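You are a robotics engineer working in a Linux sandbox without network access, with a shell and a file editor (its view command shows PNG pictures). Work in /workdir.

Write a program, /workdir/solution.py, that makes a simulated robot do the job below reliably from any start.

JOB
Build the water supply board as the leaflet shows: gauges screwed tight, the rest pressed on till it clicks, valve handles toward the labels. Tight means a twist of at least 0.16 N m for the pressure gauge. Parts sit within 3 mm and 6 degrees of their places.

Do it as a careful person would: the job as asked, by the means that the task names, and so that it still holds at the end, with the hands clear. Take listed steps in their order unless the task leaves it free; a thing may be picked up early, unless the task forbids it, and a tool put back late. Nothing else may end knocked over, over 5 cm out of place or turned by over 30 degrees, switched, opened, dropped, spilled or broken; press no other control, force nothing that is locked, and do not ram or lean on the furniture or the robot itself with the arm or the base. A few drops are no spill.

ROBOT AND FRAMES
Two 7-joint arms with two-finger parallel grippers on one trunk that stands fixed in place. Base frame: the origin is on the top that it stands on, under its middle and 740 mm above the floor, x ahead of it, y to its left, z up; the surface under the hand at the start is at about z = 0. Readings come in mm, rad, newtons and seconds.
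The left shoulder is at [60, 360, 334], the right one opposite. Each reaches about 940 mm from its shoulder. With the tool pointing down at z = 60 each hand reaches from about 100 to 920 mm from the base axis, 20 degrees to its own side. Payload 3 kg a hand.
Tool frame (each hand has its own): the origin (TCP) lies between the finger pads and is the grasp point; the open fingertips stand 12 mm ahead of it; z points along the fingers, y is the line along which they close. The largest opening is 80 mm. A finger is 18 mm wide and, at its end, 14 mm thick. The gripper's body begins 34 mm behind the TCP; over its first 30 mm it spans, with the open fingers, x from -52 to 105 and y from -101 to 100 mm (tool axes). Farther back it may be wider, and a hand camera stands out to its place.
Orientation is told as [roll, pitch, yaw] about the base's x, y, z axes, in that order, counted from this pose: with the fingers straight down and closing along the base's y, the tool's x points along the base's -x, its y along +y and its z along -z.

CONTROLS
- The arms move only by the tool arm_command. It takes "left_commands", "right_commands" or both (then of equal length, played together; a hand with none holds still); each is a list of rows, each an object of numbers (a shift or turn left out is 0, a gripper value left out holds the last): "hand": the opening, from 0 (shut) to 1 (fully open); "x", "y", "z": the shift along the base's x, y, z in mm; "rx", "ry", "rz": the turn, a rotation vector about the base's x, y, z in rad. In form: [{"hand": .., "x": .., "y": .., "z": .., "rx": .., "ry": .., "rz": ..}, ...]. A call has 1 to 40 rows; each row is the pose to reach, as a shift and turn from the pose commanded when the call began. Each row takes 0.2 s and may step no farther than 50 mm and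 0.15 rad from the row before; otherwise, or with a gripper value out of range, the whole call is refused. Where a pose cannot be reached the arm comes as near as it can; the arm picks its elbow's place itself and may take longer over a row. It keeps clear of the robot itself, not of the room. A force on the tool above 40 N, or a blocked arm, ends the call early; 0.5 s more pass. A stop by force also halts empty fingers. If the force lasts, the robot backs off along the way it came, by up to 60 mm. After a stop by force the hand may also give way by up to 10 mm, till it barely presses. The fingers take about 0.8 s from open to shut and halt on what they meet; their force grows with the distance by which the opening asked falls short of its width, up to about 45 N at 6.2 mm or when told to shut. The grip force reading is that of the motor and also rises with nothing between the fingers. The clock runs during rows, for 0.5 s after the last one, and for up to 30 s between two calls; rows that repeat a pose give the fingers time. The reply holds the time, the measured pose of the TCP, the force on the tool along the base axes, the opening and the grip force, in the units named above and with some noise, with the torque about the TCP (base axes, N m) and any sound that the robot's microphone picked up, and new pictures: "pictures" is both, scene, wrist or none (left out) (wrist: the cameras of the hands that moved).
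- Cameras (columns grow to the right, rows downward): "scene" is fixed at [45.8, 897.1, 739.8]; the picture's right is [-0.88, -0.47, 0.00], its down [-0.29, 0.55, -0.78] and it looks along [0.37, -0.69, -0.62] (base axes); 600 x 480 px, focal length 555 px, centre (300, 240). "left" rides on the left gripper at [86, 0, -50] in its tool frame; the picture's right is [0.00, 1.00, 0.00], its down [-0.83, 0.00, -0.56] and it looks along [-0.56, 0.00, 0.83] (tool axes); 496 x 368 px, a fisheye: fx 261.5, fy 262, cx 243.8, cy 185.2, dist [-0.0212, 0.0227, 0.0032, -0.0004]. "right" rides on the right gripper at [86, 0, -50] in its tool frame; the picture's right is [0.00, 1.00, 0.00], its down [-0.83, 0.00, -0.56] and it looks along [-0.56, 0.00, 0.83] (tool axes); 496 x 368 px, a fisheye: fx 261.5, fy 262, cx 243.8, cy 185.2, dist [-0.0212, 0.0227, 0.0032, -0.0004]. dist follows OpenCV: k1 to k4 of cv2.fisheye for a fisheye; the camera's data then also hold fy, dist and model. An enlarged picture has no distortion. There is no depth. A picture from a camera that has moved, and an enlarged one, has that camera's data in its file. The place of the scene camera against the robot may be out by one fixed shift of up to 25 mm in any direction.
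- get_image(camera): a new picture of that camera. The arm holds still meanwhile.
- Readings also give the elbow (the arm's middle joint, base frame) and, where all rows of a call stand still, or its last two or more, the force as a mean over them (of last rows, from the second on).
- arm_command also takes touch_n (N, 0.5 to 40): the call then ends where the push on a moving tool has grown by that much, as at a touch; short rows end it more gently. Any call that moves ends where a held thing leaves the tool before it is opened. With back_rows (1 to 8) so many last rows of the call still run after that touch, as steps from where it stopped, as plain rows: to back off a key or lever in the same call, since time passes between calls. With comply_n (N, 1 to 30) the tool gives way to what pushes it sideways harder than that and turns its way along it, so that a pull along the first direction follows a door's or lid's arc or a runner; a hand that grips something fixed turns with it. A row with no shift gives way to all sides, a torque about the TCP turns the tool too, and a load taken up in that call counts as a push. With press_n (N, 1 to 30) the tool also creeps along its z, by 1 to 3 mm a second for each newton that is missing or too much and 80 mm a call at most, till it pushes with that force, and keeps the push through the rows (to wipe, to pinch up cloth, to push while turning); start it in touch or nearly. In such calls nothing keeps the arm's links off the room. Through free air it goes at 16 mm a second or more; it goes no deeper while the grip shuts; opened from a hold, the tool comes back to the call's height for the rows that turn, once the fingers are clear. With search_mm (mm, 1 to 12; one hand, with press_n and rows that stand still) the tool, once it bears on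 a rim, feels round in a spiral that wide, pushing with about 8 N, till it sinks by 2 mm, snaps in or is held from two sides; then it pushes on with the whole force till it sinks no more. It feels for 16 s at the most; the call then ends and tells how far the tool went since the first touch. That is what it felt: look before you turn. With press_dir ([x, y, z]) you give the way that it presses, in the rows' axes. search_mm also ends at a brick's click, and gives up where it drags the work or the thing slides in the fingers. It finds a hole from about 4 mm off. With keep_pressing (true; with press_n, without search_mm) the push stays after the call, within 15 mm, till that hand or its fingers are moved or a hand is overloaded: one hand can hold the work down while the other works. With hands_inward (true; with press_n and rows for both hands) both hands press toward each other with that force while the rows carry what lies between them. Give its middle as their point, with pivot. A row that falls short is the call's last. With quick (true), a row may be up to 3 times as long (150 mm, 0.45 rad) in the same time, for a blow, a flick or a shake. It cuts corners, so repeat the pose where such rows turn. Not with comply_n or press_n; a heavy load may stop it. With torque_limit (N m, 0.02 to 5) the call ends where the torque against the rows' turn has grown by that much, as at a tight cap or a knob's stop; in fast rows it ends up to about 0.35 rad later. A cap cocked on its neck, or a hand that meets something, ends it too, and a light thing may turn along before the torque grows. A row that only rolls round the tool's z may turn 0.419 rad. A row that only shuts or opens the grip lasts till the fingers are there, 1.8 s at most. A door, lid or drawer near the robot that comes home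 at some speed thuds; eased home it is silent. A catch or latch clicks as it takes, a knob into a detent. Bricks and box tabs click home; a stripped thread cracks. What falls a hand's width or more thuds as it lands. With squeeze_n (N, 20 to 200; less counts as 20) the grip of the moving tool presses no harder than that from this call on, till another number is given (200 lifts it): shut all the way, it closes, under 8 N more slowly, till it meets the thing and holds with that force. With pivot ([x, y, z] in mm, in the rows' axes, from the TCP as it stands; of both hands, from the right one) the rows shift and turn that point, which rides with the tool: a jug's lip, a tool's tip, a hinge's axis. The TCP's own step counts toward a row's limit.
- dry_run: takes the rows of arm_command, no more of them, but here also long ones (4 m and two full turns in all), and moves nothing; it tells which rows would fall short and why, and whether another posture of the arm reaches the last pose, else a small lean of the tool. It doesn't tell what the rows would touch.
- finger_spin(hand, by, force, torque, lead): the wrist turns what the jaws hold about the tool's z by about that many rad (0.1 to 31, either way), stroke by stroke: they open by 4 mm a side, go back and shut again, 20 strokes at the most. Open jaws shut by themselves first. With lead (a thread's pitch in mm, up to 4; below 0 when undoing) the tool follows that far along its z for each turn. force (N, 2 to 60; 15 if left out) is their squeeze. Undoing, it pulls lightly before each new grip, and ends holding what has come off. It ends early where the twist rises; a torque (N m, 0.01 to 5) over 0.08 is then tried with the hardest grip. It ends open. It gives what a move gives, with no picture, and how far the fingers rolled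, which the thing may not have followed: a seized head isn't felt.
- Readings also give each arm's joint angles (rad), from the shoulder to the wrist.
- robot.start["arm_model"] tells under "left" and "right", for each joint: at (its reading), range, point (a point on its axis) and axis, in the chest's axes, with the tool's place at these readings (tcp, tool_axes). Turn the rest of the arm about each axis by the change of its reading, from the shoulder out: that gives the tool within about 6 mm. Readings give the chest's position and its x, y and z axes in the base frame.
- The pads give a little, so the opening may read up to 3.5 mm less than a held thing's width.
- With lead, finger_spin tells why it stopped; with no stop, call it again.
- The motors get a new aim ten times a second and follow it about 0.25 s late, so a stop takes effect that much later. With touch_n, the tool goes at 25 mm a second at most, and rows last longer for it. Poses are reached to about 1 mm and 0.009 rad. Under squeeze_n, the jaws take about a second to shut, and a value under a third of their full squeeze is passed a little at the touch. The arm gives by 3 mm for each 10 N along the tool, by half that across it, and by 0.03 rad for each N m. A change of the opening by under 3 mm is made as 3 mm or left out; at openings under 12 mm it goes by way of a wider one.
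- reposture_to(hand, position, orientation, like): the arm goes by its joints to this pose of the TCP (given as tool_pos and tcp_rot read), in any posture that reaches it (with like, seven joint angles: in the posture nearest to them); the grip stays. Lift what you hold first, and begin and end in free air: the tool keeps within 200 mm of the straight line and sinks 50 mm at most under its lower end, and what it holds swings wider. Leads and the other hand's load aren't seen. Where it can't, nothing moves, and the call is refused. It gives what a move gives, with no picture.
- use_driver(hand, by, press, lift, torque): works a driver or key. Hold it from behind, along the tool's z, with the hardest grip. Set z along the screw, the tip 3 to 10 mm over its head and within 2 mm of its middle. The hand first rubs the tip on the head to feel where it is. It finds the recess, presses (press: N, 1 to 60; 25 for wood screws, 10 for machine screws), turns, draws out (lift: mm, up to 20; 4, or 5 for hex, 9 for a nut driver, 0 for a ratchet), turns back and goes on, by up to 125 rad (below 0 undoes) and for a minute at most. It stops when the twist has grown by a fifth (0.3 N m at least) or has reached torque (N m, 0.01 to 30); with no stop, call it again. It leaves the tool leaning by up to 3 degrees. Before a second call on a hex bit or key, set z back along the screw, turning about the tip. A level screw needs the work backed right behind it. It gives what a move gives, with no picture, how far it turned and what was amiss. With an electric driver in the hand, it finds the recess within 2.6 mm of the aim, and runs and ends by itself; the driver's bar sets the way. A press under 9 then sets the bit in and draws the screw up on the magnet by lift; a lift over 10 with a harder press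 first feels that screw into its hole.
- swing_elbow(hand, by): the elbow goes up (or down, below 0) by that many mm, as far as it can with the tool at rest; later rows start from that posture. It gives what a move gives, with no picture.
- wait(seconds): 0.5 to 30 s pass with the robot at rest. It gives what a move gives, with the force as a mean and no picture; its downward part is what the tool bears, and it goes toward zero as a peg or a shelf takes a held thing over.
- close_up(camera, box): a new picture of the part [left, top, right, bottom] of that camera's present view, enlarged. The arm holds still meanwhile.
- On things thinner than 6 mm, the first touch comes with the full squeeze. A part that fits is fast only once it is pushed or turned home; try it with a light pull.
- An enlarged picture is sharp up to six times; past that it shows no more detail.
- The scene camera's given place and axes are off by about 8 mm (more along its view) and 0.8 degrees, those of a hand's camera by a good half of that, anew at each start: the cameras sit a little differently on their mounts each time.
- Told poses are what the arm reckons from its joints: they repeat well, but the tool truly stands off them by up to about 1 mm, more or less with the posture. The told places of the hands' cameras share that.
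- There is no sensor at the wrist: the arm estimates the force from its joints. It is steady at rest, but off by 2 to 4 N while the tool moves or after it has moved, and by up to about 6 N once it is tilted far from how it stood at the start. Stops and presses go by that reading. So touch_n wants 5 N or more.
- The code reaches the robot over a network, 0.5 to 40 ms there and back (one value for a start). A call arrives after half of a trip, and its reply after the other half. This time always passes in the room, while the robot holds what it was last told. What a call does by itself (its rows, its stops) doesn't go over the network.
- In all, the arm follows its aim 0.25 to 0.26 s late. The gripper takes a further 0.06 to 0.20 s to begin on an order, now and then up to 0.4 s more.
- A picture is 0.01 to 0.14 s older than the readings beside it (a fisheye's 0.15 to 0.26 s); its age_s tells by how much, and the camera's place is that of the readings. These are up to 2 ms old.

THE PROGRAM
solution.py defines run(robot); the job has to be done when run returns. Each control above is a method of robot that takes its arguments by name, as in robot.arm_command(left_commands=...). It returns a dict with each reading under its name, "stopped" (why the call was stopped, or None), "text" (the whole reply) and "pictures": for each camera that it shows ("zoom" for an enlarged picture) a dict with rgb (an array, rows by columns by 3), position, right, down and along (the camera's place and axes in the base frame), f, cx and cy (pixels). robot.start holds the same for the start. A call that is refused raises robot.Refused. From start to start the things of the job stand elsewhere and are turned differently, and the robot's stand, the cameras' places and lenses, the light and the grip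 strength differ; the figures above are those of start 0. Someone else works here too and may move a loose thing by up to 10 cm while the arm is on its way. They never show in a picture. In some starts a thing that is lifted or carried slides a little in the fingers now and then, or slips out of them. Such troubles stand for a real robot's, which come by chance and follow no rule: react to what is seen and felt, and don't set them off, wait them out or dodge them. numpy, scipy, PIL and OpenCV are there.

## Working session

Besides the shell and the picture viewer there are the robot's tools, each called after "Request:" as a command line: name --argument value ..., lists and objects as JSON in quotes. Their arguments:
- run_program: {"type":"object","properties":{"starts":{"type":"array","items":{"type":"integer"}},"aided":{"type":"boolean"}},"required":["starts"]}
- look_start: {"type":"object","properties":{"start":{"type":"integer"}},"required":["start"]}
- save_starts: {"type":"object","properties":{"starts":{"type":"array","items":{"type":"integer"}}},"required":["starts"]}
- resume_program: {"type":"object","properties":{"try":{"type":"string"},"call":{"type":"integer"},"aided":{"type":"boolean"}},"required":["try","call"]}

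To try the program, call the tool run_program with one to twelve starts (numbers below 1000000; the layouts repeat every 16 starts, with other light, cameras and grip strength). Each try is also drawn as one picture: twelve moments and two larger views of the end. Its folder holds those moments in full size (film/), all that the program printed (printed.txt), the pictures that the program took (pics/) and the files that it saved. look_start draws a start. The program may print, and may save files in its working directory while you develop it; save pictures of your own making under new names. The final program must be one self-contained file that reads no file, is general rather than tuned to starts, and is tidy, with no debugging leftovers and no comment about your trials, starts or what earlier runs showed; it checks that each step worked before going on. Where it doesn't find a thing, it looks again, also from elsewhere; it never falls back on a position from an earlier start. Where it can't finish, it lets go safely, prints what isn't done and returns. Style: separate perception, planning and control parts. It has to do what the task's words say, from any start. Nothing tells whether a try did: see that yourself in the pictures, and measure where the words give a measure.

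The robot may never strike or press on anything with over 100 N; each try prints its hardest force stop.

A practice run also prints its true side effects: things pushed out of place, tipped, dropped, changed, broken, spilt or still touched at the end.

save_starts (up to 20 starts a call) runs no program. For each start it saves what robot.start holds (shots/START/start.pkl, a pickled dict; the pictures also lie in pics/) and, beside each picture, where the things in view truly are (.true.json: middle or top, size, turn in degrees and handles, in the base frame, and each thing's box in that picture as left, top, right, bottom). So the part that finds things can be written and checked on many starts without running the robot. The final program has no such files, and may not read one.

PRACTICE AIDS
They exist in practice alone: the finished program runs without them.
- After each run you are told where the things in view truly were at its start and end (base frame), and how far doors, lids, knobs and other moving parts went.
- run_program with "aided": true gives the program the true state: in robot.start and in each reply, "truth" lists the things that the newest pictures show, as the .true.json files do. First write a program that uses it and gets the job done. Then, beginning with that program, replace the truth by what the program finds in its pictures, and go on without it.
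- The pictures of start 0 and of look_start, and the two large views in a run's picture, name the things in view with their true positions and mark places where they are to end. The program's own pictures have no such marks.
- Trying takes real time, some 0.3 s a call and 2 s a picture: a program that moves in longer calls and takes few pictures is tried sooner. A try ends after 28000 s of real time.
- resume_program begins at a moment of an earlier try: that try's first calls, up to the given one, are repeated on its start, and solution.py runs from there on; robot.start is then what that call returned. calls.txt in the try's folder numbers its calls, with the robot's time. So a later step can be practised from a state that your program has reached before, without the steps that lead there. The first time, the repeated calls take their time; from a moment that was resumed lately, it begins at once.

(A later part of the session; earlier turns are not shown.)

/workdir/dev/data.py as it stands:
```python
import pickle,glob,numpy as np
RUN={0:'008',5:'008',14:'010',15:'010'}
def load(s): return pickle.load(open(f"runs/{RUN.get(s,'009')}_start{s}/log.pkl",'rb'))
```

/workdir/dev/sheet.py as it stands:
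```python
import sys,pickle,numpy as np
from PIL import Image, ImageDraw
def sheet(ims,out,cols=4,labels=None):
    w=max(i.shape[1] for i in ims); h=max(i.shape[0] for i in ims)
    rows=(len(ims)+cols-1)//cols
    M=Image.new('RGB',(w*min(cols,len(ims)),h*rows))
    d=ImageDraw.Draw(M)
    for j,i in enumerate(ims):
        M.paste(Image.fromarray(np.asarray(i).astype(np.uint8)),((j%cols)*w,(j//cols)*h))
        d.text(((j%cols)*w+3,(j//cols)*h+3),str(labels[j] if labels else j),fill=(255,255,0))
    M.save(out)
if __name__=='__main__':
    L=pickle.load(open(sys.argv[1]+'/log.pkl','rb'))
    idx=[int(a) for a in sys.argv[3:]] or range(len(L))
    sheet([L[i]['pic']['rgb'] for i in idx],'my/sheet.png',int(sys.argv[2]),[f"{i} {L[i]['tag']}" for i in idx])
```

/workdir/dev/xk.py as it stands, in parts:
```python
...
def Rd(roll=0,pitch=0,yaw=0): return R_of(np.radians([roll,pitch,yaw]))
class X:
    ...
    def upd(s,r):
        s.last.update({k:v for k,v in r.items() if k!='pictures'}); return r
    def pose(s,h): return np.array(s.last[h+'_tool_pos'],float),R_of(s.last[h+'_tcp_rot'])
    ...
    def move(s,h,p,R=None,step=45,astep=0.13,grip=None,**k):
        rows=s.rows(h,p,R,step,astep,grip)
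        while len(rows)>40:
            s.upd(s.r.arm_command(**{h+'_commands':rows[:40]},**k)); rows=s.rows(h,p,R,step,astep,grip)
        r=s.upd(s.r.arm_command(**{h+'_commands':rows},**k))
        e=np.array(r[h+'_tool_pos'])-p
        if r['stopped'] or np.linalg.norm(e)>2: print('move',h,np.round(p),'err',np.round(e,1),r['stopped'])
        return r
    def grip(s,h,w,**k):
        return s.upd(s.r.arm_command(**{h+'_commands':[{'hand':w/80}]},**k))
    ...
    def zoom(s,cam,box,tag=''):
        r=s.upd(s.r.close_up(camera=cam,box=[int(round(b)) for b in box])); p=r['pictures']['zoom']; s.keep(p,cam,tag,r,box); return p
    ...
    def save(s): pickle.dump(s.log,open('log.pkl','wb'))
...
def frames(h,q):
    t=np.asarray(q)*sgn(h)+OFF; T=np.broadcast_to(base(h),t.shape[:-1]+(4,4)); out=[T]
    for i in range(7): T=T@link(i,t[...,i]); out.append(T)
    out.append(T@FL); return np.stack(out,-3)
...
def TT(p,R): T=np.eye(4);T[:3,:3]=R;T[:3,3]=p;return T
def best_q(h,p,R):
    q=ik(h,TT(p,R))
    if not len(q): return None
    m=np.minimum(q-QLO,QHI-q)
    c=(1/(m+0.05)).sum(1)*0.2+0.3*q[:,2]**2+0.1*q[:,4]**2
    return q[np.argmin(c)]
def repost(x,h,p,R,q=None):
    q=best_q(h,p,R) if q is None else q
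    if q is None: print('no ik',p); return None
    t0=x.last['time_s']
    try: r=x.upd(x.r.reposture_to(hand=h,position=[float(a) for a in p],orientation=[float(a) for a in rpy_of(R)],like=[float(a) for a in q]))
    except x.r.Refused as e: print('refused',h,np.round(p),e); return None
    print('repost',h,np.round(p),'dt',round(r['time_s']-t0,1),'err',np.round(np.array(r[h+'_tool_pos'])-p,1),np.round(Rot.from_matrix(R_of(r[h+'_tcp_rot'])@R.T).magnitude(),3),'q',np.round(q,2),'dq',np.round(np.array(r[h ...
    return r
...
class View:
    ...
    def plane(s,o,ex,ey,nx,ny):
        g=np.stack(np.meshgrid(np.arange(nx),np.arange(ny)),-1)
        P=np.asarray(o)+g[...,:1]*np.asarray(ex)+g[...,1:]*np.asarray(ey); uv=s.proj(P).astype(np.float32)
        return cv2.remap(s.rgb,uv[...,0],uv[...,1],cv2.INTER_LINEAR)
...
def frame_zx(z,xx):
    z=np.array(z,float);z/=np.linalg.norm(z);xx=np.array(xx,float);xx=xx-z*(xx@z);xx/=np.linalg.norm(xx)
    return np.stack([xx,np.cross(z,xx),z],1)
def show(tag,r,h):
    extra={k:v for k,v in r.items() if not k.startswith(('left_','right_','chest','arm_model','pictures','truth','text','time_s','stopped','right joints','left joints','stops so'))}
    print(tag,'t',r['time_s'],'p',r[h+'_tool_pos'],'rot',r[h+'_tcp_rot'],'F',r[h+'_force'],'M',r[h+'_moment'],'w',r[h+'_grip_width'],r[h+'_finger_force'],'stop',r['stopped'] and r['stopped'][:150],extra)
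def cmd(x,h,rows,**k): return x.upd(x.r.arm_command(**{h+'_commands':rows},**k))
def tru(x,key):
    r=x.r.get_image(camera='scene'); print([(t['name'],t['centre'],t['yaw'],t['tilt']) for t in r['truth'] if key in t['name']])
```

Request:
resume_program --try "016_start7" --call 25 --aided true

```text
start 7: the program ran to its end; ended at 145 s after 24 calls; force stops 0; side effects: none; picture: runs/019_start7/film.png
truly, at the start (base frame, mm): cold water header middle [318.0, -410.0, 32.0], turned 10.0 degrees; hot water header middle [454.0, -276.0, 32.0], turned 176.0 degrees; pressure gauge middle [396.0, 520.0, 22.0], turned -10.0 degrees; pressure gauge middle [374.0, 306.0, 31.0], turned -8.0 degrees; cold ball valve middle [402.0, 368.0, 25.0], turned 0.0 degrees; cold ball valve middle [467.0, 121.0, 19.0], turned -8.0 degrees; cold ball valve middle [387.0, 229.0, 23.0], turned 130.0 degrees; hot ball valve middle [146.0, 242.0, 15.0], turned 145.0 degrees; hot ball valve middle [558.0, 251.0, 15.0], turned 107.0 degrees; brass end stop middle [466.0, 188.0, 12.0], turned -46.0 degrees; brass end stop middle [289.0, 525.0, 12.0], turned -78.0 degrees; brass end stop middle [104.0, 202.0, 12.0], turned -112.0 degrees; leaflet middle [639.0, -5.0, 193.0], turned -90.0 degrees; fitting pegboard middle [365.0, 340.0, 10.0], turned -90.0 degrees; leaflet middle [991.0, -225.0, 233.0], turned 90.0 degrees
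truly, at the end (base frame, mm): cold water header middle [318.0, -410.0, 32.0], turned 10.0 degrees; hot water header middle [386.0, -5.0, 62.0], turned -90.0 degrees; pressure gauge middle [386.0, 113.0, 89.0], turned -28.0 degrees; pressure gauge middle [374.0, 306.0, 31.0], turned -8.0 degrees; cold ball valve middle [402.0, 368.0, 25.0], turned 0.0 degrees; cold ball valve middle [467.0, 121.0, 19.0], turned -8.0 degrees; cold ball valve middle [387.0, 229.0, 23.0], turned 130.0 degrees; hot ball valve middle [146.0, 242.0, 15.0], turned 145.0 degrees; hot ball valve middle [558.0, 251.0, 15.0], turned 107.0 degrees; brass end stop middle [466.0, 188.0, 12.0], turned -46.0 degrees; brass end stop middle [289.0, 525.0, 12.0], turned -78.0 degrees; brass end stop middle [104.0, 202.0, 12.0], turned -112.0 degrees; fitting pegboard middle [365.0, 340.0, 10.0], turned -90.0 degrees; leaflet middle [639.0, -5.0, 193.0], turned -90.0 degrees
repost left [396. 520. 155.] dt 1.8 err [-0.1  0.3 -0.2] 0.003 q [-0.4  -0.17 -0.05  2.81 -0.02  0.5  -0.43] dq [-0.01  0.    0.01 -0.    0.01 -0.   -0.01] None
grip t 39.7 p [396.3, 519.9, 34.9] rot [0.002, 0.003, 0.002] F [-1.1, 1.3, 1.8] M [-0.13, -0.23, 0.1] w 46.9 39.2 stop None {}
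above t 45.1 p [386.5, 115.7, 118.3] rot [0.002, 0.003, 0.002] F [-1.3, 0.9, -0.1] M [-0.17, -0.32, 0.13] w 46.9 39.3 stop None {}
[('pressure gauge', [386.0, 116.0, 106.0], -10.0, 0), ('pressure gauge', [374.0, 306.0, 31.0], -8.0, 0)]
touch t 46.8 p [386.2, 115.8, 110.9] rot [0.002, 0.003, 0.002] F [-0.7, -0.2, 1.1] M [-0.15, -0.29, -0.05] w 46.9 38.8 stop stopped in row 6 (left hand): the force on the tool changed by as much as was asked; the commanded pose now lies on the row's line, as far along as th {}
[('pressure gauge', [386.0, 116.0, 98.0], -10.0, 0), ('pressure gauge', [374.0, 306.0, 31.0], -8.0, 0)]
press t 49.0 p [386.6, 114.4, 109.2] rot [0.0, 0.003, 0.0] F [-3.7, -2.5, 6.4] M [-0.13, -0.32, -0.03] w 46.9 39.3 stop None {}
[('pressure gauge', [386.0, 114.0, 96.0], -10.0, 0), ('pressure gauge', [374.0, 306.0, 31.0], -8.0, 0)]
spin t 69.4 p [386.0, 113.0, 102.8] rot [0.005, 0.002, 3.13] F [-0.3, 0.2, 0.5] M [-0.08, -0.19, -0.06] w 71.1 0.1 stop None {'fingers rolled': 6.301, 'strokes': 3}
[('pressure gauge', [386.0, 113.0, 92.0], -10.0, 0), ('pressure gauge', [374.0, 306.0, 31.0], -8.0, 0)]
spin t 100.7 p [386.6, 112.8, 101.0] rot [0.005, 0.002, 3.103] F [-0.9, -0.6, 0.7] M [-0.11, -0.18, 0.08] w 71.1 0.1 stop None {'fingers rolled': 6.301, 'strokes': 4}
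[('pressure gauge', [386.0, 113.0, 90.0], -11.0, 0), ('pressure gauge', [374.0, 306.0, 31.0], -8.0, 0)]
spin t 131.8 p [386.2, 113.0, 99.2] rot [0.01, 0.003, 3.086] F [-0.2, -0.1, -0.2] M [0.02, -0.07, 0.04] w 71.1 0.0 stop None {'fingers rolled': 6.301, 'strokes': 4}
[('pressure gauge', [386.0, 113.0, 89.0], -12.0, 0), ('pressure gauge', [374.0, 306.0, 31.0], -8.0, 0)]
spin t 145.3 p [386.1, 112.9, 98.9] rot [0.009, 0.005, 2.835] F [-0.9, 0.4, 1.1] M [-0.24, -0.26, -0.13] w 71.1 0.1 stop the twist at the wrist rose to the torque asked for {'fingers rolled': 0.017, 'strokes': 2}
[('pressure gauge', [386.0, 113.0, 89.0], -28.0, 0), ('pressure gauge', [374.0, 306.0, 31.0], -8.0, 0)]
```

```bash
cd /workdir; cat > my/t.py <<'EOF'
import sys; sys.path.insert(0,'dev')
exec(open('dev/xk.py').read())
from data import load
from sheet import sheet
L=load(7); cal=pickle.load(open('runs/005_start7/cal.pkl','rb'))
ims=[];lab=[]
for c in ([289,525,12],[558,251,13]):
    es=[e for e in L if e.get('thing') and np.hypot(*(np.array(e['thing']['centre'][:2])-c[:2]))<5]
    vs=sorted([View(e['pic'],cal[e['cam']]) for e in es],key=lambda v:-(v.C[2]/np.linalg.norm(v.C-c)))[:2]
    for v in vs:
        S=4; im=v.plane(np.array(c)+[55,55,0],np.array([0,-1/S,0]),np.array([-1/S,0,0]),440,440)
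        for i in range(20,440,40):
            for j in range(20,440,40): cv2.circle(im,(i,j),1,(0,255,0),-1)
        cv2.circle(im,(220,220),3,(255,0,0),-1); ims.append(im); lab.append(str(np.round(v.C-c)))
sheet(ims,'my/sheet.png',4,lab)
EOF
python3 my/t.py; tail -3 runs/019_start7/calls.txt
```

```text
47 145.3 s finger_spin
48 145.3 s get_image
49 145.4 s get_image
```

View /workdir/my/sheet.png

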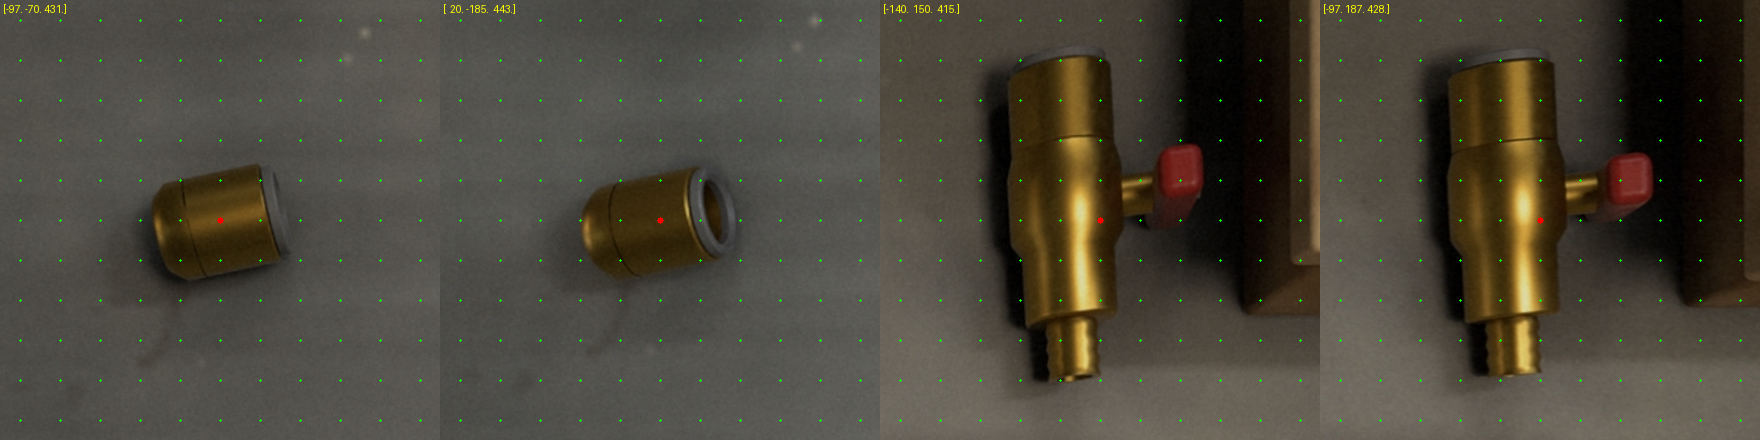

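```bash
cd /workdir; cat > dev/x11.py <<'EOF'
def run(robot):
    x=X(robot); h='left'
    for tq in (0.4,0.6,0.9):
        r=x.upd(robot.finger_spin(hand=h,by=1.5,force=20,torque=tq,lead=1.4)); show('spin',r,h); tru(x,'gauge')
    p,R=x.pose(h); x.move(h,p+[0,0,150],R)
    a=np.array([-.21,.978,0]); mouth=np.array([289,525,12.])-15.5*a; th=np.radians(15); up=np.array([0,0,1.])
    Rg=frame_zx(-up*np.cos(th)+a*np.sin(th),-a); g=mouth+6*a+up*3.5
    if repost(x,h,g-Rg[:,2]*110,Rg) is None: return
    x.grip(h,40); x.move(h,g,Rg); r=x.grip(h,0); show('grip',r,h); x.zoom(h,[150,180,338,368],'held')
    p,R=x.pose(h); Tpart=np.linalg.inv(TT(p,R))@TT(mouth,frame_zx(a,up))
    x.move(h,g+up*200,Rg); x.zoom(h,[150,180,338,368],'held')
    aw=np.array([0,-1,1])/2**.5; u=np.array([0,1,1])/2**.5; H=np.array([380,0,330.])
    Tg=TT(H,frame_zx(aw,u))@np.linalg.inv(Tpart)
    repost(x,h,Tg[:3,3],Tg[:3,:3]); x.zoom(h,[150,180,338,368],'hand')
    h='right'; Rr=frame_zx(-aw,[-1,0,0]); repost(x,h,H+aw*150,Rr); x.grip(h,32)
    x.move(h,H+aw*60,Rr); x.zoom(h,[120,120,368,368],'near')
    r=x.move(h,H+aw*24,Rr,step=10); show('at',r,h); show('at',r,'left'); x.zoom(h,[120,120,368,368],'at'); x.zoom('left',[120,120,368,368],'at')
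    r=x.grip(h,0); show('take',r,h); show('take',r,'left')
    x.grip('left',36); x.zoom(h,[120,120,368,368],'took'); x.move(h,H+aw*120,Rr); x.zoom(h,[150,180,338,368],'took')
    repost(x,'left',np.array([330,640,420.]),Rd(0,0,45))
    S=np.array([386,-17,94.]); repost(x,h,S+[0,0,120],Rd()); r=x.move(h,S+[0,0,24+6]); show('above',r,h); x.zoom(h,[150,150,338,338],'above'); tru(x,'stop')
    r=cmd(x,h,[{'z':-2.*i} for i in range(1,21)],touch_n=6); show('touch',r,h); tru(x,'stop')
    for f in (8,15,22,30):
        r=cmd(x,h,[{}]*10,press_n=f); show('press',r,h)
    tru(x,'stop'); x.zoom(h,[150,150,338,338],'pressed')
    r=cmd(x,h,[{'z':1.*i} for i in range(1,7)],touch_n=6); show('pull',r,h); tru(x,'stop')
    x.grip(h,34); p,R=x.pose(h); x.move(h,p+[0,0,120],R); tru(x,'stop')
    x.save()
EOF
cat dev/xk.py dev/x11.py > solution.py
```

```text
(no output)
```

Request:
resume_program --try "019_start7" --call 49 --aided true

```text
start 7: the program ran to its end; ended at 239 s after 46 calls; force stops 0; side effects: none; picture: runs/020_start7/film.png
truly, at the start (base frame, mm): cold water header middle [318.0, -410.0, 32.0], turned 10.0 degrees; hot water header middle [454.0, -276.0, 32.0], turned 176.0 degrees; pressure gauge middle [396.0, 520.0, 22.0], turned -10.0 degrees; pressure gauge middle [374.0, 306.0, 31.0], turned -8.0 degrees; cold ball valve middle [402.0, 368.0, 25.0], turned 0.0 degrees; cold ball valve middle [467.0, 121.0, 19.0], turned -8.0 degrees; cold ball valve middle [387.0, 229.0, 23.0], turned 130.0 degrees; hot ball valve middle [146.0, 242.0, 15.0], turned 145.0 degrees; hot ball valve middle [558.0, 251.0, 15.0], turned 107.0 degrees; brass end stop middle [466.0, 188.0, 12.0], turned -46.0 degrees; brass end stop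 middle [289.0, 525.0, 12.0], turned -78.0 degrees; brass end stop middle [104.0, 202.0, 12.0], turned -112.0 degrees; leaflet middle [639.0, -5.0, 193.0], turned -90.0 degrees; fitting pegboard middle [365.0, 340.0, 10.0], turned -90.0 degrees; leaflet middle [991.0, -225.0, 233.0], turned 90.0 degrees
truly, at the end (base frame, mm): cold water header middle [318.0, -410.0, 32.0], turned 10.0 degrees; hot water header middle [386.0, -5.0, 62.0], turned -90.0 degrees; pressure gauge middle [386.0, 113.0, 89.0], turned -35.0 degrees; pressure gauge middle [374.0, 306.0, 31.0], turned -8.0 degrees; cold ball valve middle [402.0, 368.0, 25.0], turned 0.0 degrees; cold ball valve middle [467.0, 121.0, 19.0], turned -8.0 degrees; cold ball valve middle [387.0, 229.0, 23.0], turned 130.0 degrees; hot ball valve middle [146.0, 242.0, 15.0], turned 145.0 degrees; hot ball valve middle [558.0, 251.0, 15.0], turned 107.0 degrees; brass end stop middle [466.0, 188.0, 12.0], turned -46.0 degrees; brass end stop middle [318.0, 427.0, 24.0], turned 78.0 degrees; brass end stop middle [104.0, 202.0, 12.0], turned -112.0 degrees; leaflet middle [639.0, -5.0, 193.0], turned -90.0 degrees; fitting pegboard middle [365.0, 340.0, 10.0], turned -90.0 degrees
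p None {}
take t 211.7 p [379.7, -17.2, 347.7] rot [0.785, -0.002, 0.0] F [-2.9, 3.1, 1.4] M [-0.14, -0.13, -0.3] w 0.0 30.3 stop None {}
take t 211.7 p [290.9, 515.5, 215.7] rot [0.003, -0.267, 1.784] F [-1.0, 0.9, -0.5] M [-0.33, -0.19, -0.08] w 23.3 39.2 stop None {}
repost left [330. 640. 420.] dt 5.1 err [ 0.1  0.1 -0.1] 0.005 q [-0.86 -0.54  0.04  2.37  0.02  1.31 -0.04] dq [-0.02  0.    0.01  0.    0.   -0.   -0.01] None
repost right [386. -17. 214.] dt 2.0 err [-0.4  0.1 -0.6] 0.003 q [ 1.04 -0.05 -0.23  2.46 -0.02  0.73  0.82] dq [-0.09  0.    0.09  0.    0.01 -0.   -0.01] None
above t 221.7 p [386.4, -16.8, 124.5] rot [0.003, 0.002, 0.002] F [-1.3, -0.4, 1.0] M [0.08, -0.16, -0.03] w 0.0 29.8 stop None {}
[('brass end stop', [466.0, 188.0, 12.0], -46.0, 90), ('brass end stop', [318.0, 427.0, 24.0], 78.0, 107), ('brass end stop', [104.0, 202.0, 12.0], -112.0, 90)]
touch t 224.6 p [386.1, -16.6, 106.3] rot [0.003, 0.0, 0.003] F [-0.5, 0.3, 1.3] M [-0.03, 0.11, 0.18] w 0.0 30.3 stop stopped in row 12 (right hand): the force on the tool changed by as much as was asked; the commanded pose now lies on the row's line, as far along as  {}
[('brass end stop', [466.0, 188.0, 12.0], -46.0, 90), ('brass end stop', [318.0, 427.0, 24.0], 78.0, 107), ('brass end stop', [104.0, 202.0, 12.0], -112.0, 90)]
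press t 227.1 p [386.0, -16.6, 106.3] rot [0.003, 0.0, 0.003] F [-2.4, -2.0, 8.8] M [-0.08, 0.16, 0.19] w 0.0 30.5 stop None {}
press t 229.6 p [386.1, -16.6, 106.3] rot [0.003, 0.0, 0.003] F [-4.4, -4.2, 16.4] M [-0.13, 0.19, 0.19] w 0.0 30.0 stop None {}
press t 232.1 p [386.0, -16.6, 106.3] rot [0.003, 0.0, 0.003] F [-6.1, -5.9, 21.8] M [-0.16, 0.21, 0.18] w 0.0 30.4 stop None {}
press t 234.6 p [386.0, -16.6, 106.3] rot [0.003, 0.0, 0.003] F [-8.2, -8.3, 29.4] M [-0.18, 0.23, 0.18] w 0.0 30.1 stop None {}
[('brass end stop', [466.0, 188.0, 12.0], -46.0, 90), ('brass end stop', [318.0, 427.0, 24.0], 78.0, 107), ('brass end stop', [104.0, 202.0, 12.0], -112.0, 90)]
pull t 236.4 p [386.0, -16.6, 106.3] rot [0.003, 0.0, 0.003] F [-4.6, -4.4, 16.6] M [-0.12, 0.18, 0.19] w 0.0 30.3 stop None {}
[('brass end stop', [466.0, 188.0, 12.0], -46.0, 90), ('brass end stop', [318.0, 427.0, 24.0], 78.0, 107), ('brass end stop', [104.0, 202.0, 12.0], -112.0, 90)]
move right [386. -16. 226.] err [ 0.6 -0.7 -4.8] None
[('brass end stop', [466.0, 188.0, 12.0], -46.0, 90), ('brass end stop', [318.0, 427.0, 24.0], 78.0, 107), ('brass end stop', [104.0, 202.0, 12.0], -112.0, 90)]
```

```bash
cd /workdir; head -22 runs/020_start7/printed.txt | cut -c1-260; grep -n 'arm_command\|repost' runs/020_start7/calls.txt | sed -n 22,36p
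```

```text
spin t 158.9 p [386.3, 112.6, 99.2] rot [0.005, 0.007, 2.65] F [-1.8, 1.7, 0.6] M [-0.21, -0.21, -0.09] w 71.3 0.1 stop the twist at the wrist rose to the torque asked for {'fingers rolled': 0.035, 'strokes': 2}
[('pressure gauge', [386.0, 113.0, 89.0], -33.0, 0), ('pressure gauge', [374.0, 306.0, 31.0], -8.0, 0)]
spin t 174.2 p [386.3, 112.4, 99.4] rot [0.003, 0.009, 2.292] F [-0.5, 0.2, 1.3] M [-0.02, -0.09, -0.15] w 71.5 0.0 stop the twist at the wrist rose to the torque asked for {'fingers rolled': 0.279, 'strokes': 2}
[('pressure gauge', [386.0, 113.0, 89.0], -32.0, 0), ('pressure gauge', [374.0, 306.0, 31.0], -8.0, 0)]
spin t 190.7 p [386.4, 112.2, 100.3] rot [0.002, 0.011, 1.85] F [-0.8, -0.3, 0.5] M [0.03, -0.21, -0.04] w 71.3 0.0 stop None {'fingers rolled': 1.501, 'strokes': 2}
[('pressure gauge', [386.0, 113.0, 89.0], -35.0, 0), ('pressure gauge', [374.0, 306.0, 31.0], -8.0, 0)]
repost left [297. 488. 122.] dt 4.8 err [-0.1  0.2  0.2] 0.002 q [-0.12  0.11  0.    2.67  2.52 -0.46 -0.9 ] dq [-0.04 -0.    0.04  0.   -0.01 -0.    0.01] None
grip t 200.6 p [290.8, 515.5, 15.2] rot [-0.002, -0.26, 1.784] F [-0.5, -0.7, 0.6] M [-0.19, -0.31, -0.07] w 23.3 39.0 stop None {}
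refused left [380.  -2. 336.] it found no way there; nothing moved
repost right [ 380. -106.  436.] dt 2.9 err [0.  0.2 0.2] 0.002 q [ 0.41 -0.68  0.01  2.59  0.85  1.04  0.04] dq [ 0.  0.  0. -0. -0. -0. -0.] None
at t 210.3 p [379.7, -17.2, 347.7] rot [0.785, -0.002, 0.0] F [-2.9, 3.1, 1.4] M [-0.14, -0.13, -0.31] w 31.9 0.1 stop None {}
at t 210.3 p [290.9, 515.6, 215.7] rot [0.003, -0.267, 1.784] F [-1.1, 1.0, -0.5] M [-0.33, -0.19, -0.08] w 23.3 38.7 stop None {}
take t 211.7 p [379.7, -17.2, 347.7] rot [0.785, -0.002, 0.0] F [-2.9, 3.1, 1.4] M [-0.14, -0.13, -0.3] w 0.0 30.3 stop None {}
take t 211.7 p [290.9, 515.5, 215.7] rot [0.003, -0.267, 1.784] F [-1.0, 0.9, -0.5] M [-0.33, -0.19, -0.08] w 23.3 39.2 stop None {}
repost left [330. 640. 420.] dt 5.1 err [ 0.1  0.1 -0.1] 0.005 q [-0.86 -0.54  0.04  2.37  0.02  1.31 -0.04] dq [-0.02  0.    0.01  0.    0.   -0.   -0.01] None
repost right [386. -17. 214.] dt 2.0 err [-0.4  0.1 -0.6] 0.003 q [ 1.04 -0.05 -0.23  2.46 -0.02  0.73  0.82] dq [-0.09  0.    0.09  0.    0.01 -0.   -0.01] None
above t 221.7 p [386.4, -16.8, 124.5] rot [0.003, 0.002, 0.002] F [-1.3, -0.4, 1.0] M [0.08, -0.16, -0.03] w 0.0 29.8 stop None {}
[('brass end stop', [466.0, 188.0, 12.0], -46.0, 90), ('brass end stop', [318.0, 427.0, 24.0], 78.0, 107), ('brass end stop', [104.0, 202.0, 12.0], -112.0, 90)]
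touch t 224.6 p [386.1, -16.6, 106.3] rot [0.003, 0.0, 0.003] F [-0.5, 0.3, 1.3] M [-0.03, 0.11, 0.18] w 0.0 30.3 stop stopped in row 12 (right hand): the force on the tool changed by as much as was asked; the commanded pose now lies on the row's line, as far 
[('brass end stop', [466.0, 188.0, 12.0], -46.0, 90), ('brass end stop', [318.0, 427.0, 24.0], 78.0, 107), ('brass end stop', [104.0, 202.0, 12.0], -112.0, 90)]
press t 227.1 p [386.0, -16.6, 106.3] rot [0.003, 0.0, 0.003] F [-2.4, -2.0, 8.8] M [-0.08, 0.16, 0.19] w 0.0 30.5 stop None {}
press t 229.6 p [386.1, -16.6, 106.3] rot [0.003, 0.0, 0.003] F [-4.4, -4.2, 16.4] M [-0.13, 0.19, 0.19] w 0.0 30.0 stop None {}
27:27 38.1 s arm_command
28:28 39.7 s arm_command
29:29 41.6 s arm_command
32:32 44.2 s arm_command
33:33 45.1 s arm_command
37:37 46.8 s arm_command
39:39 49.0 s arm_command
56:56 192.5 s arm_command
57:57 197.3 s reposture_to
58:58 198.5 s arm_command
59:59 199.7 s arm_command
60:60 200.6 s arm_command
62:62 203.8 s arm_command
65:65 206.7 s reposture_to
66:66 207.9 s arm_command
```

```bash
cd /workdir; cat >> dev/x_view.py <<'EOF'
def jmove(x,h,q,step=0.9):
    q0=np.array(x.last[h+'_joint angles']); n=int(np.ceil(np.abs(q-q0).max()/step))
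    for i in range(1,n+1):
        qi=q0+(q-q0)*i/n; T=frames(h,qi)[-1]
        if repost(x,h,T[:3,3],T[:3,:3],qi) is None: return False
    return True
EOF
cat dev/x_base.py dev/x_kin.py dev/x_view.py > dev/xk.py
python3 - <<'EOF'
s=open('dev/x11.py').read()
a=s.index("    for tq"); b=s.index("    a=np.array([-.21")
s=s[:a]+s[b:]
a=s.index("    if repost(x,h,g-Rg"); b=s.index("    aw=")
s=s[:a]+"    Tpart=np.linalg.inv(TT(g,Rg))@TT(mouth,frame_zx(a,up)); x.move(h,[450,450,350],Rg)\n"+s[b:]
s=s.replace("repost(x,h,Tg[:3,3],Tg[:3,:3]); x.zoom","assert jmove(x,h,best_q(h,Tg[:3,3],Tg[:3,:3])); x.move(h,Tg[:3,3],Tg[:3,:3]); x.zoom")
open('dev/x12.py','w').write(s)
EOF
cat dev/xk.py dev/x12.py > solution.py
```

```text
(no output)
```

Request:
resume_program --try "020_start7" --call 62 --aided true

```text
start 7: the program ran to its end; ended at 249 s after 37 calls; force stops 0; side effects: none; picture: runs/021_start7/film.png
truly, at the start (base frame, mm): cold water header middle [318.0, -410.0, 32.0], turned 10.0 degrees; hot water header middle [454.0, -276.0, 32.0], turned 176.0 degrees; pressure gauge middle [396.0, 520.0, 22.0], turned -10.0 degrees; pressure gauge middle [374.0, 306.0, 31.0], turned -8.0 degrees; cold ball valve middle [402.0, 368.0, 25.0], turned 0.0 degrees; cold ball valve middle [467.0, 121.0, 19.0], turned -8.0 degrees; cold ball valve middle [387.0, 229.0, 23.0], turned 130.0 degrees; hot ball valve middle [146.0, 242.0, 15.0], turned 145.0 degrees; hot ball valve middle [558.0, 251.0, 15.0], turned 107.0 degrees; brass end stop middle [466.0, 188.0, 12.0], turned -46.0 degrees; brass end stop middle [289.0, 525.0, 12.0], turned -78.0 degrees; brass end stop middle [104.0, 202.0, 12.0], turned -112.0 degrees; leaflet middle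 [639.0, -5.0, 193.0], turned -90.0 degrees; fitting pegboard middle [365.0, 340.0, 10.0], turned -90.0 degrees; leaflet middle [991.0, -225.0, 233.0], turned 90.0 degrees
truly, at the end (base frame, mm): cold water header middle [318.0, -410.0, 32.0], turned 10.0 degrees; hot water header middle [386.0, -5.0, 62.0], turned -90.0 degrees; pressure gauge middle [386.0, 113.0, 89.0], turned -35.0 degrees; pressure gauge middle [374.0, 306.0, 31.0], turned -8.0 degrees; cold ball valve middle [402.0, 368.0, 25.0], turned 0.0 degrees; cold ball valve middle [467.0, 121.0, 19.0], turned -8.0 degrees; cold ball valve middle [387.0, 229.0, 23.0], turned 130.0 degrees; hot ball valve middle [146.0, 242.0, 15.0], turned 145.0 degrees; hot ball valve middle [558.0, 251.0, 15.0], turned 107.0 degrees; brass end stop middle [466.0, 188.0, 12.0], turned -46.0 degrees; brass end stop middle [386.0, -17.0, 89.0], turned 91.0 degrees; brass end stop middle [104.0, 202.0, 12.0], turned -112.0 degrees; leaflet middle [639.0, -5.0, 193.0], turned -90.0 degrees; fitting pegboard middle [365.0, 340.0, 10.0], turned -90.0 degrees
p None {}
take t 220.6 p [380.3, -16.7, 346.7] rot [0.787, 0.003, -0.007] F [-1.8, 2.1, 1.4] M [-0.03, -0.15, -0.27] w 23.8 39.1 stop None {}
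take t 220.6 p [380.1, -1.9, 336.0] rot [0.004, -1.046, -1.574] F [-0.4, 0.8, 2.2] M [-0.06, -0.33, 0.15] w 23.3 38.4 stop None {}
repost left [330. 640. 420.] dt 4.6 err [ 0.1  0.1 -0.1] 0.006 q [-0.86 -0.54  0.04  2.37  0.02  1.31 -0.04] dq [-0.01  0.    0.01  0.    0.01 -0.   -0.01] None
repost right [386. -17. 214.] dt 2.0 err [ 0.1  0.4 -0.1] 0.003 q [ 1.04 -0.05 -0.23  2.46 -0.02  0.73  0.82] dq [-0.06  0.    0.06 -0.    0.01 -0.   -0.01] None
above t 230.3 p [386.3, -18.3, 123.7] rot [0.0, 0.0, 0.002] F [-0.8, 0.6, 0.1] M [-0.08, -0.19, -0.05] w 23.8 38.3 stop None {}
[('brass end stop', [466.0, 188.0, 12.0], -46.0, 90), ('brass end stop', [386.0, -18.0, 115.0], 91.0, 0), ('brass end stop', [104.0, 202.0, 12.0], -112.0, 90)]
touch t 234.0 p [386.1, -17.0, 97.4] rot [0.0, 0.002, 0.003] F [-1.3, 1.9, 2.4] M [-0.05, -0.03, 0.09] w 23.8 38.9 stop stopped in row 16 (right hand): the force on the tool changed by as much as was asked; the commanded pose now lies on the row's line, as far along as  {}
[('brass end stop', [466.0, 188.0, 12.0], -46.0, 90), ('brass end stop', [386.0, -17.0, 89.0], 91.0, 0), ('brass end stop', [104.0, 202.0, 12.0], -112.0, 90)]
press t 236.5 p [386.4, -17.1, 97.3] rot [0.002, 0.0, 0.003] F [-2.0, 2.4, 6.6] M [-0.08, 0.05, 0.1] w 23.8 39.6 stop None {}
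press t 239.1 p [386.4, -16.9, 97.2] rot [0.002, 0.002, 0.003] F [-4.6, -2.0, 14.8] M [-0.11, 0.07, 0.1] w 23.8 39.5 stop None {}
press t 241.6 p [386.4, -16.9, 97.1] rot [0.002, -0.002, 0.002] F [-4.2, -4.5, 22.0] M [-0.17, 0.06, 0.12] w 23.8 38.5 stop None {}
press t 244.1 p [386.9, -16.9, 95.6] rot [0.005, -0.004, 0.003] F [-6.4, -4.6, 29.4] M [-0.18, -0.04, 0.24] w 23.5 38.7 stop None {}
[('brass end stop', [466.0, 188.0, 12.0], -46.0, 90), ('brass end stop', [386.0, -17.0, 89.0], 91.0, 0), ('brass end stop', [104.0, 202.0, 12.0], -112.0, 90)]
pull t 245.8 p [386.9, -16.9, 95.7] rot [0.004, -0.004, 0.003] F [-2.9, -0.6, 16.7] M [-0.13, -0.1, 0.23] w 23.5 38.3 stop None {}
[('brass end stop', [466.0, 188.0, 12.0], -46.0, 90), ('brass end stop', [386.0, -17.0, 89.0], 91.0, 0), ('brass end stop', [104.0, 202.0, 12.0], -112.0, 90)]
move right [387. -17. 216.] err [-1.1 -1.  -5.8] None
[('brass end stop', [466.0, 188.0, 12.0], -46.0, 90), ('brass end stop', [386.0, -17.0, 89.0], 91.0, 0), ('brass end stop', [104.0, 202.0, 12.0], -112.0, 90)]
```

```bash
cd /workdir; head -9 runs/021_start7/printed.txt | cut -c1-260; python3 dev/sheet.py runs/021_start7 4
```

```text
repost left [477. 408. 204.] dt 1.6 err [ 0.4 -0.6 -0.2] 0.004 q [ 1.54  0.88 -1.72  2.48  0.97  1.24  0.11] dq [ 0.01 -0.02 -0.    0.01 -0.01 -0.02  0.01] None
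repost left [471. 266. 131.] dt 1.7 err [ 0.3 -0.5  0.4] 0.004 q [ 1.52  0.42 -1.38  2.53  1.09  0.97 -0.59] dq [-0.02 -0.06  0.03  0.01 -0.04 -0.05  0.02] None
repost left [437. 100. 181.] dt 1.7 err [-0.4 -0.8  0.1] 0.004 q [ 1.5  -0.03 -1.04  2.58  1.22  0.7  -1.3 ] dq [-0.04  0.    0.04 -0.   -0.   -0.    0.01] None
repost left [380.  -2. 337.] dt 1.7 err [-0.3 -0.2  0.5] 0.004 q [ 1.48 -0.48 -0.7   2.63  1.34  0.43 -2.  ] dq [ 0.04 -0.01 -0.03  0.   -0.02 -0.02  0.01] None
repost right [ 380. -106.  436.] dt 2.8 err [-0.5  0.1 -0.5] 0.003 q [ 0.41 -0.68  0.01  2.59  0.85  1.04  0.04] dq [ 0. -0.  0.  0.  0. -0. -0.] None
at t 219.2 p [380.3, -17.0, 346.8] rot [0.787, 0.003, 0.002] F [-1.3, 2.0, 1.6] M [-0.2, 0.08, -0.33] w 31.9 0.1 stop None {}
at t 219.2 p [380.1, -1.9, 336.0] rot [0.004, -1.046, -1.574] F [-0.5, 0.7, 2.1] M [0.0, -0.33, 0.15] w 23.3 39.4 stop None {}
take t 220.6 p [380.3, -16.7, 346.7] rot [0.787, 0.003, -0.007] F [-1.8, 2.1, 1.4] M [-0.03, -0.15, -0.27] w 23.8 39.1 stop None {}
take t 220.6 p [380.1, -1.9, 336.0] rot [0.004, -1.046, -1.574] F [-0.4, 0.8, 2.2] M [-0.06, -0.33, 0.15] w 23.3 38.4 stop None {}
```

View /workdir/my/sheet.png

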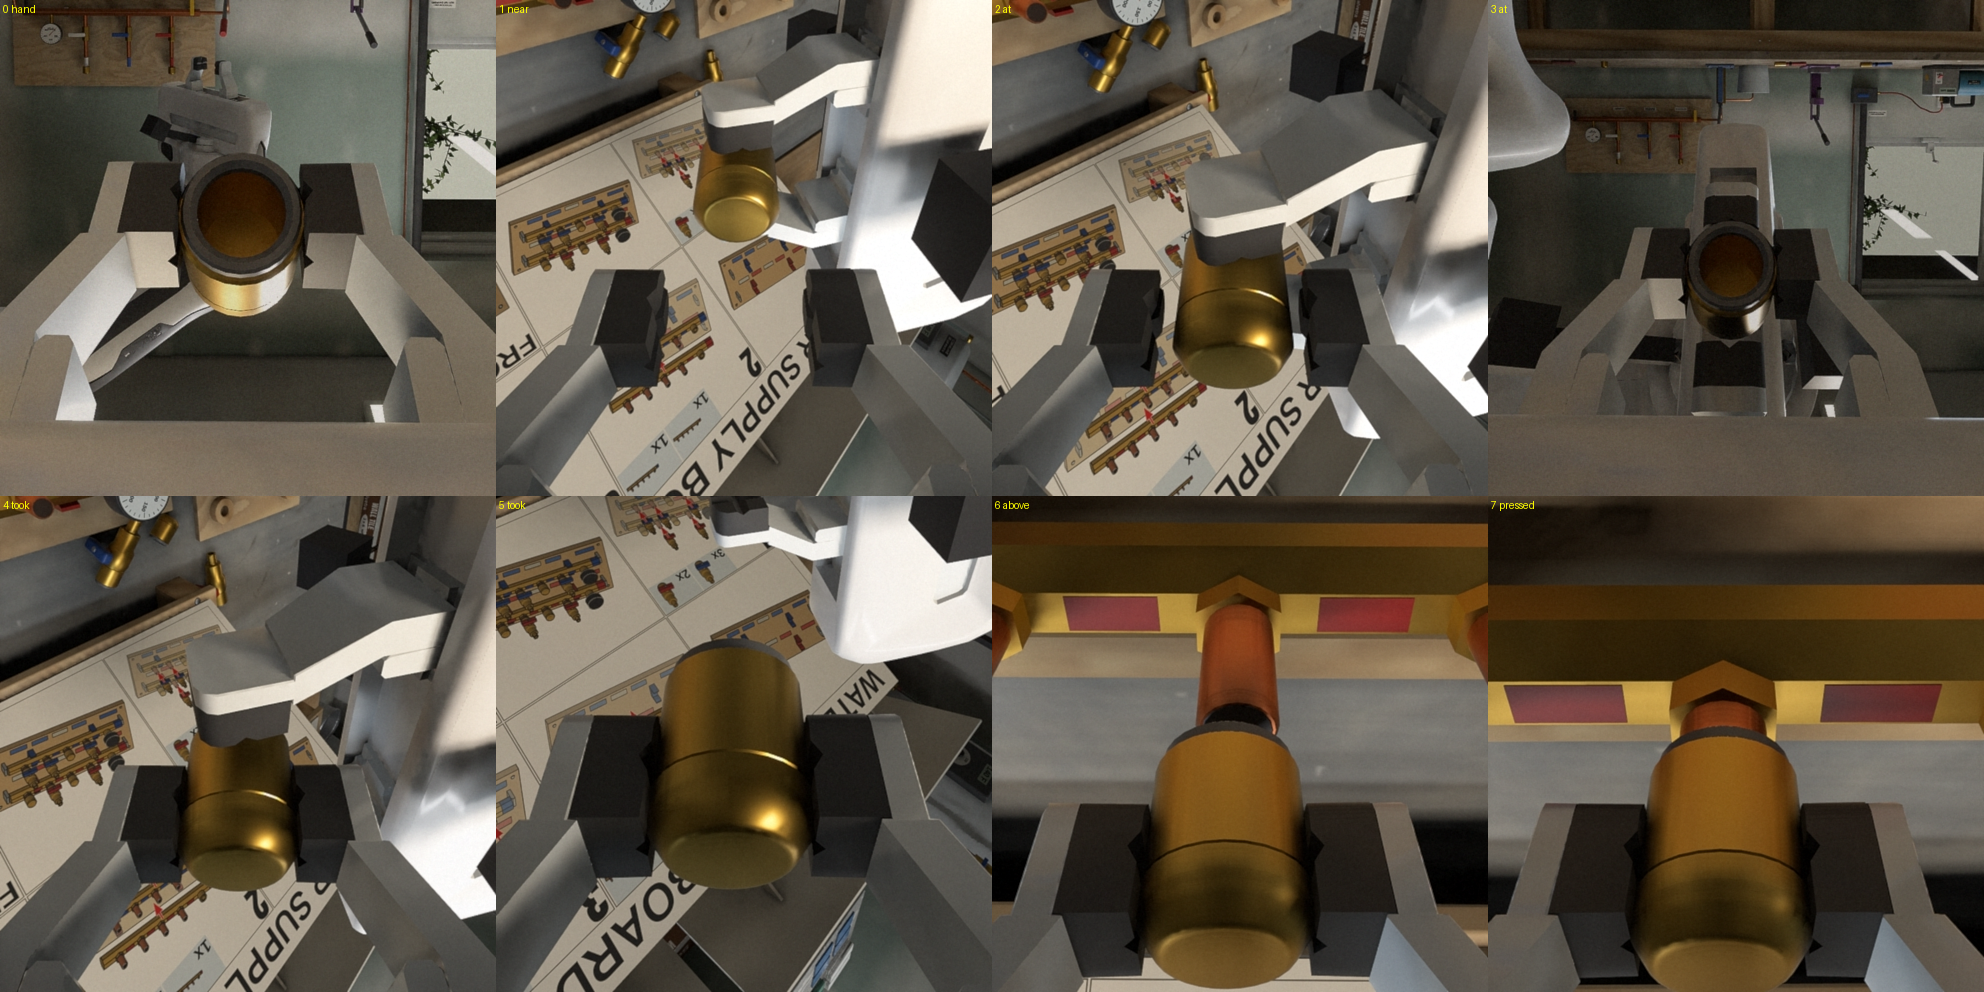

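```bash
cd /workdir; tail -1 runs/021_start7/calls.txt; cat > dev/x13.py <<'EOF'
def pull(x,h):
    x.grip(h,34); x.move(h,[386,-17,135],Rd()); x.move(h,[386,-17,98],Rd(),step=10); x.grip(h,0)
    r=cmd(x,h,[{'z':1.*i} for i in range(1,9)],touch_n=7); show('pull',r,h); tru(x,'stop')
    x.move(h,[386,-17,98],Rd(),step=2); x.grip(h,34); x.move(h,[386,-17,135],Rd())
def run(robot):
    x=X(robot); h='right'; x.upd(robot.wait(seconds=.5))
    pull(x,h)
    x.grip(h,0); x.move(h,[386,-17,122],Rd())
    r=cmd(x,h,[{'z':-2.*i} for i in range(1,21)],touch_n=6); show('touch',r,h)
    for f in (22,26,30):
        r=cmd(x,h,[{}]*10,press_n=f); show('press',r,h)
    for i in range(6):
        r=cmd(x,h,[{'z':-.6},{'z':-.6},{'z':-.6}]); show('more',r,h)
        if r['stopped']: break
    tru(x,'stop'); x.move(h,[386,-17,135],Rd()); pull(x,h)
EOF
cat dev/xk.py dev/x13.py > solution.py
```

```text
99 248.9 s get_image
```

Request:
resume_program --try "021_start7" --call 99 --aided true

```text
start 7: the program ran to its end; ended at 283 s after 31 calls; force stops 1, the hardest at 40 N; side effects: none; picture: runs/022_start7/film.png
truly, at the start (base frame, mm): cold water header middle [318.0, -410.0, 32.0], turned 10.0 degrees; hot water header middle [454.0, -276.0, 32.0], turned 176.0 degrees; pressure gauge middle [396.0, 520.0, 22.0], turned -10.0 degrees; pressure gauge middle [374.0, 306.0, 31.0], turned -8.0 degrees; cold ball valve middle [402.0, 368.0, 25.0], turned 0.0 degrees; cold ball valve middle [467.0, 121.0, 19.0], turned -8.0 degrees; cold ball valve middle [387.0, 229.0, 23.0], turned 130.0 degrees; hot ball valve middle [146.0, 242.0, 15.0], turned 145.0 degrees; hot ball valve middle [558.0, 251.0, 15.0], turned 107.0 degrees; brass end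 stop middle [466.0, 188.0, 12.0], turned -46.0 degrees; brass end stop middle [289.0, 525.0, 12.0], turned -78.0 degrees; brass end stop middle [104.0, 202.0, 12.0], turned -112.0 degrees; leaflet middle [639.0, -5.0, 193.0], turned -90.0 degrees; fitting pegboard middle [365.0, 340.0, 10.0], turned -90.0 degrees; leaflet middle [991.0, -225.0, 233.0], turned 90.0 degrees
truly, at the end (base frame, mm): cold water header middle [318.0, -410.0, 32.0], turned 10.0 degrees; hot water header middle [386.0, -5.0, 62.0], turned -90.0 degrees; pressure gauge middle [386.0, 113.0, 89.0], turned -35.0 degrees; pressure gauge middle [374.0, 306.0, 31.0], turned -8.0 degrees; cold ball valve middle [402.0, 368.0, 25.0], turned 0.0 degrees; cold ball valve middle [467.0, 121.0, 19.0], turned -8.0 degrees; cold ball valve middle [387.0, 229.0, 23.0], turned 130.0 degrees; hot ball valve middle [146.0, 242.0, 15.0], turned 145.0 degrees; hot ball valve middle [558.0, 251.0, 15.0], turned 107.0 degrees; brass end stop middle [466.0, 188.0, 12.0], turned -46.0 degrees; brass end stop middle [386.0, -17.0, 88.0], turned 90.0 degrees; brass end stop middle [104.0, 202.0, 12.0], turned -112.0 degrees; leaflet middle [639.0, -5.0, 193.0], turned -90.0 degrees; fitting pegboard middle [365.0, 340.0, 10.0], turned -90.0 degrees
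pull t 255.9 p [385.3, -17.6, 105.5] rot [-0.007, 0.002, 0.003] F [-1.2, -1.1, 1.1] M [0.14, -0.16, -0.13] w 23.8 39.0 stop None {}
[('brass end stop', [466.0, 188.0, 12.0], -46.0, 90), ('brass end stop', [386.0, -17.0, 97.0], 91.0, 0), ('brass end stop', [104.0, 202.0, 12.0], -112.0, 90)]
touch t 262.2 p [386.3, -16.7, 116.6] rot [0.002, 0.002, -0.002] F [-0.5, -0.4, 1.8] M [0.06, 0.04, 0.07] w 0.0 30.7 stop stopped in row 5 (right hand): the force on the tool changed by as much as was asked; the commanded pose now lies on the row's line, as far along as t {}
press t 264.7 p [386.3, -16.6, 116.4] rot [0.002, 0.002, -0.002] F [-5.9, -6.5, 21.8] M [-0.09, 0.21, 0.08] w 0.0 30.6 stop None {}
press t 267.2 p [386.4, -16.6, 116.3] rot [0.002, 0.004, -0.002] F [-7.2, -7.9, 26.7] M [-0.13, 0.26, 0.07] w 0.0 29.9 stop None {}
press t 269.7 p [386.3, -16.7, 115.3] rot [-0.002, 0.003, 0.002] F [-8.2, -8.8, 29.4] M [-0.12, 0.06, 0.01] w 0.0 30.7 stop None {'heard': 'snap'}
more t 270.8 p [386.3, -16.7, 115.3] rot [-0.002, 0.003, 0.002] F [-9.2, -9.7, 32.1] M [-0.13, 0.07, 0.0] w 0.0 30.8 stop None {}
more t 271.9 p [386.3, -16.7, 115.2] rot [-0.002, 0.003, 0.002] F [-9.8, -10.4, 34.7] M [-0.14, 0.1, -0.01] w 0.0 30.3 stop None {}
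more t 273.1 p [386.3, -16.7, 115.2] rot [-0.002, 0.002, 0.002] F [-9.7, -10.4, 34.7] M [-0.13, 0.09, 0.0] w 0.0 30.5 stop None {}
more t 274.0 p [386.4, -16.6, 115.3] rot [-0.002, 0.003, 0.002] F [-0.4, 1.5, 1.5] M [0.0, 0.08, 0.04] w 0.0 0.1 stop stopped in row 3 (right hand): the force on the tool passed its limit at 40 N (the readings are from after the stop); the commanded pose is now the me {}
[('brass end stop', [466.0, 188.0, 12.0], -46.0, 90), ('brass end stop', [386.0, -17.0, 88.0], 90.0, 0), ('brass end stop', [104.0, 202.0, 12.0], -112.0, 90)]
pull t 280.1 p [386.3, -17.2, 97.5] rot [0.005, -0.005, -0.007] F [-1.9, -0.2, 1.3] M [-0.19, -0.08, 0.03] w 23.5 38.7 stop stopped in row 4 (right hand): the force on the tool changed by as much as was asked; the commanded pose now lies on the row's line, as far along as t {}
[('brass end stop', [466.0, 188.0, 12.0], -46.0, 90), ('brass end stop', [386.0, -17.0, 88.0], 90.0, 0), ('brass end stop', [104.0, 202.0, 12.0], -112.0, 90)]
```

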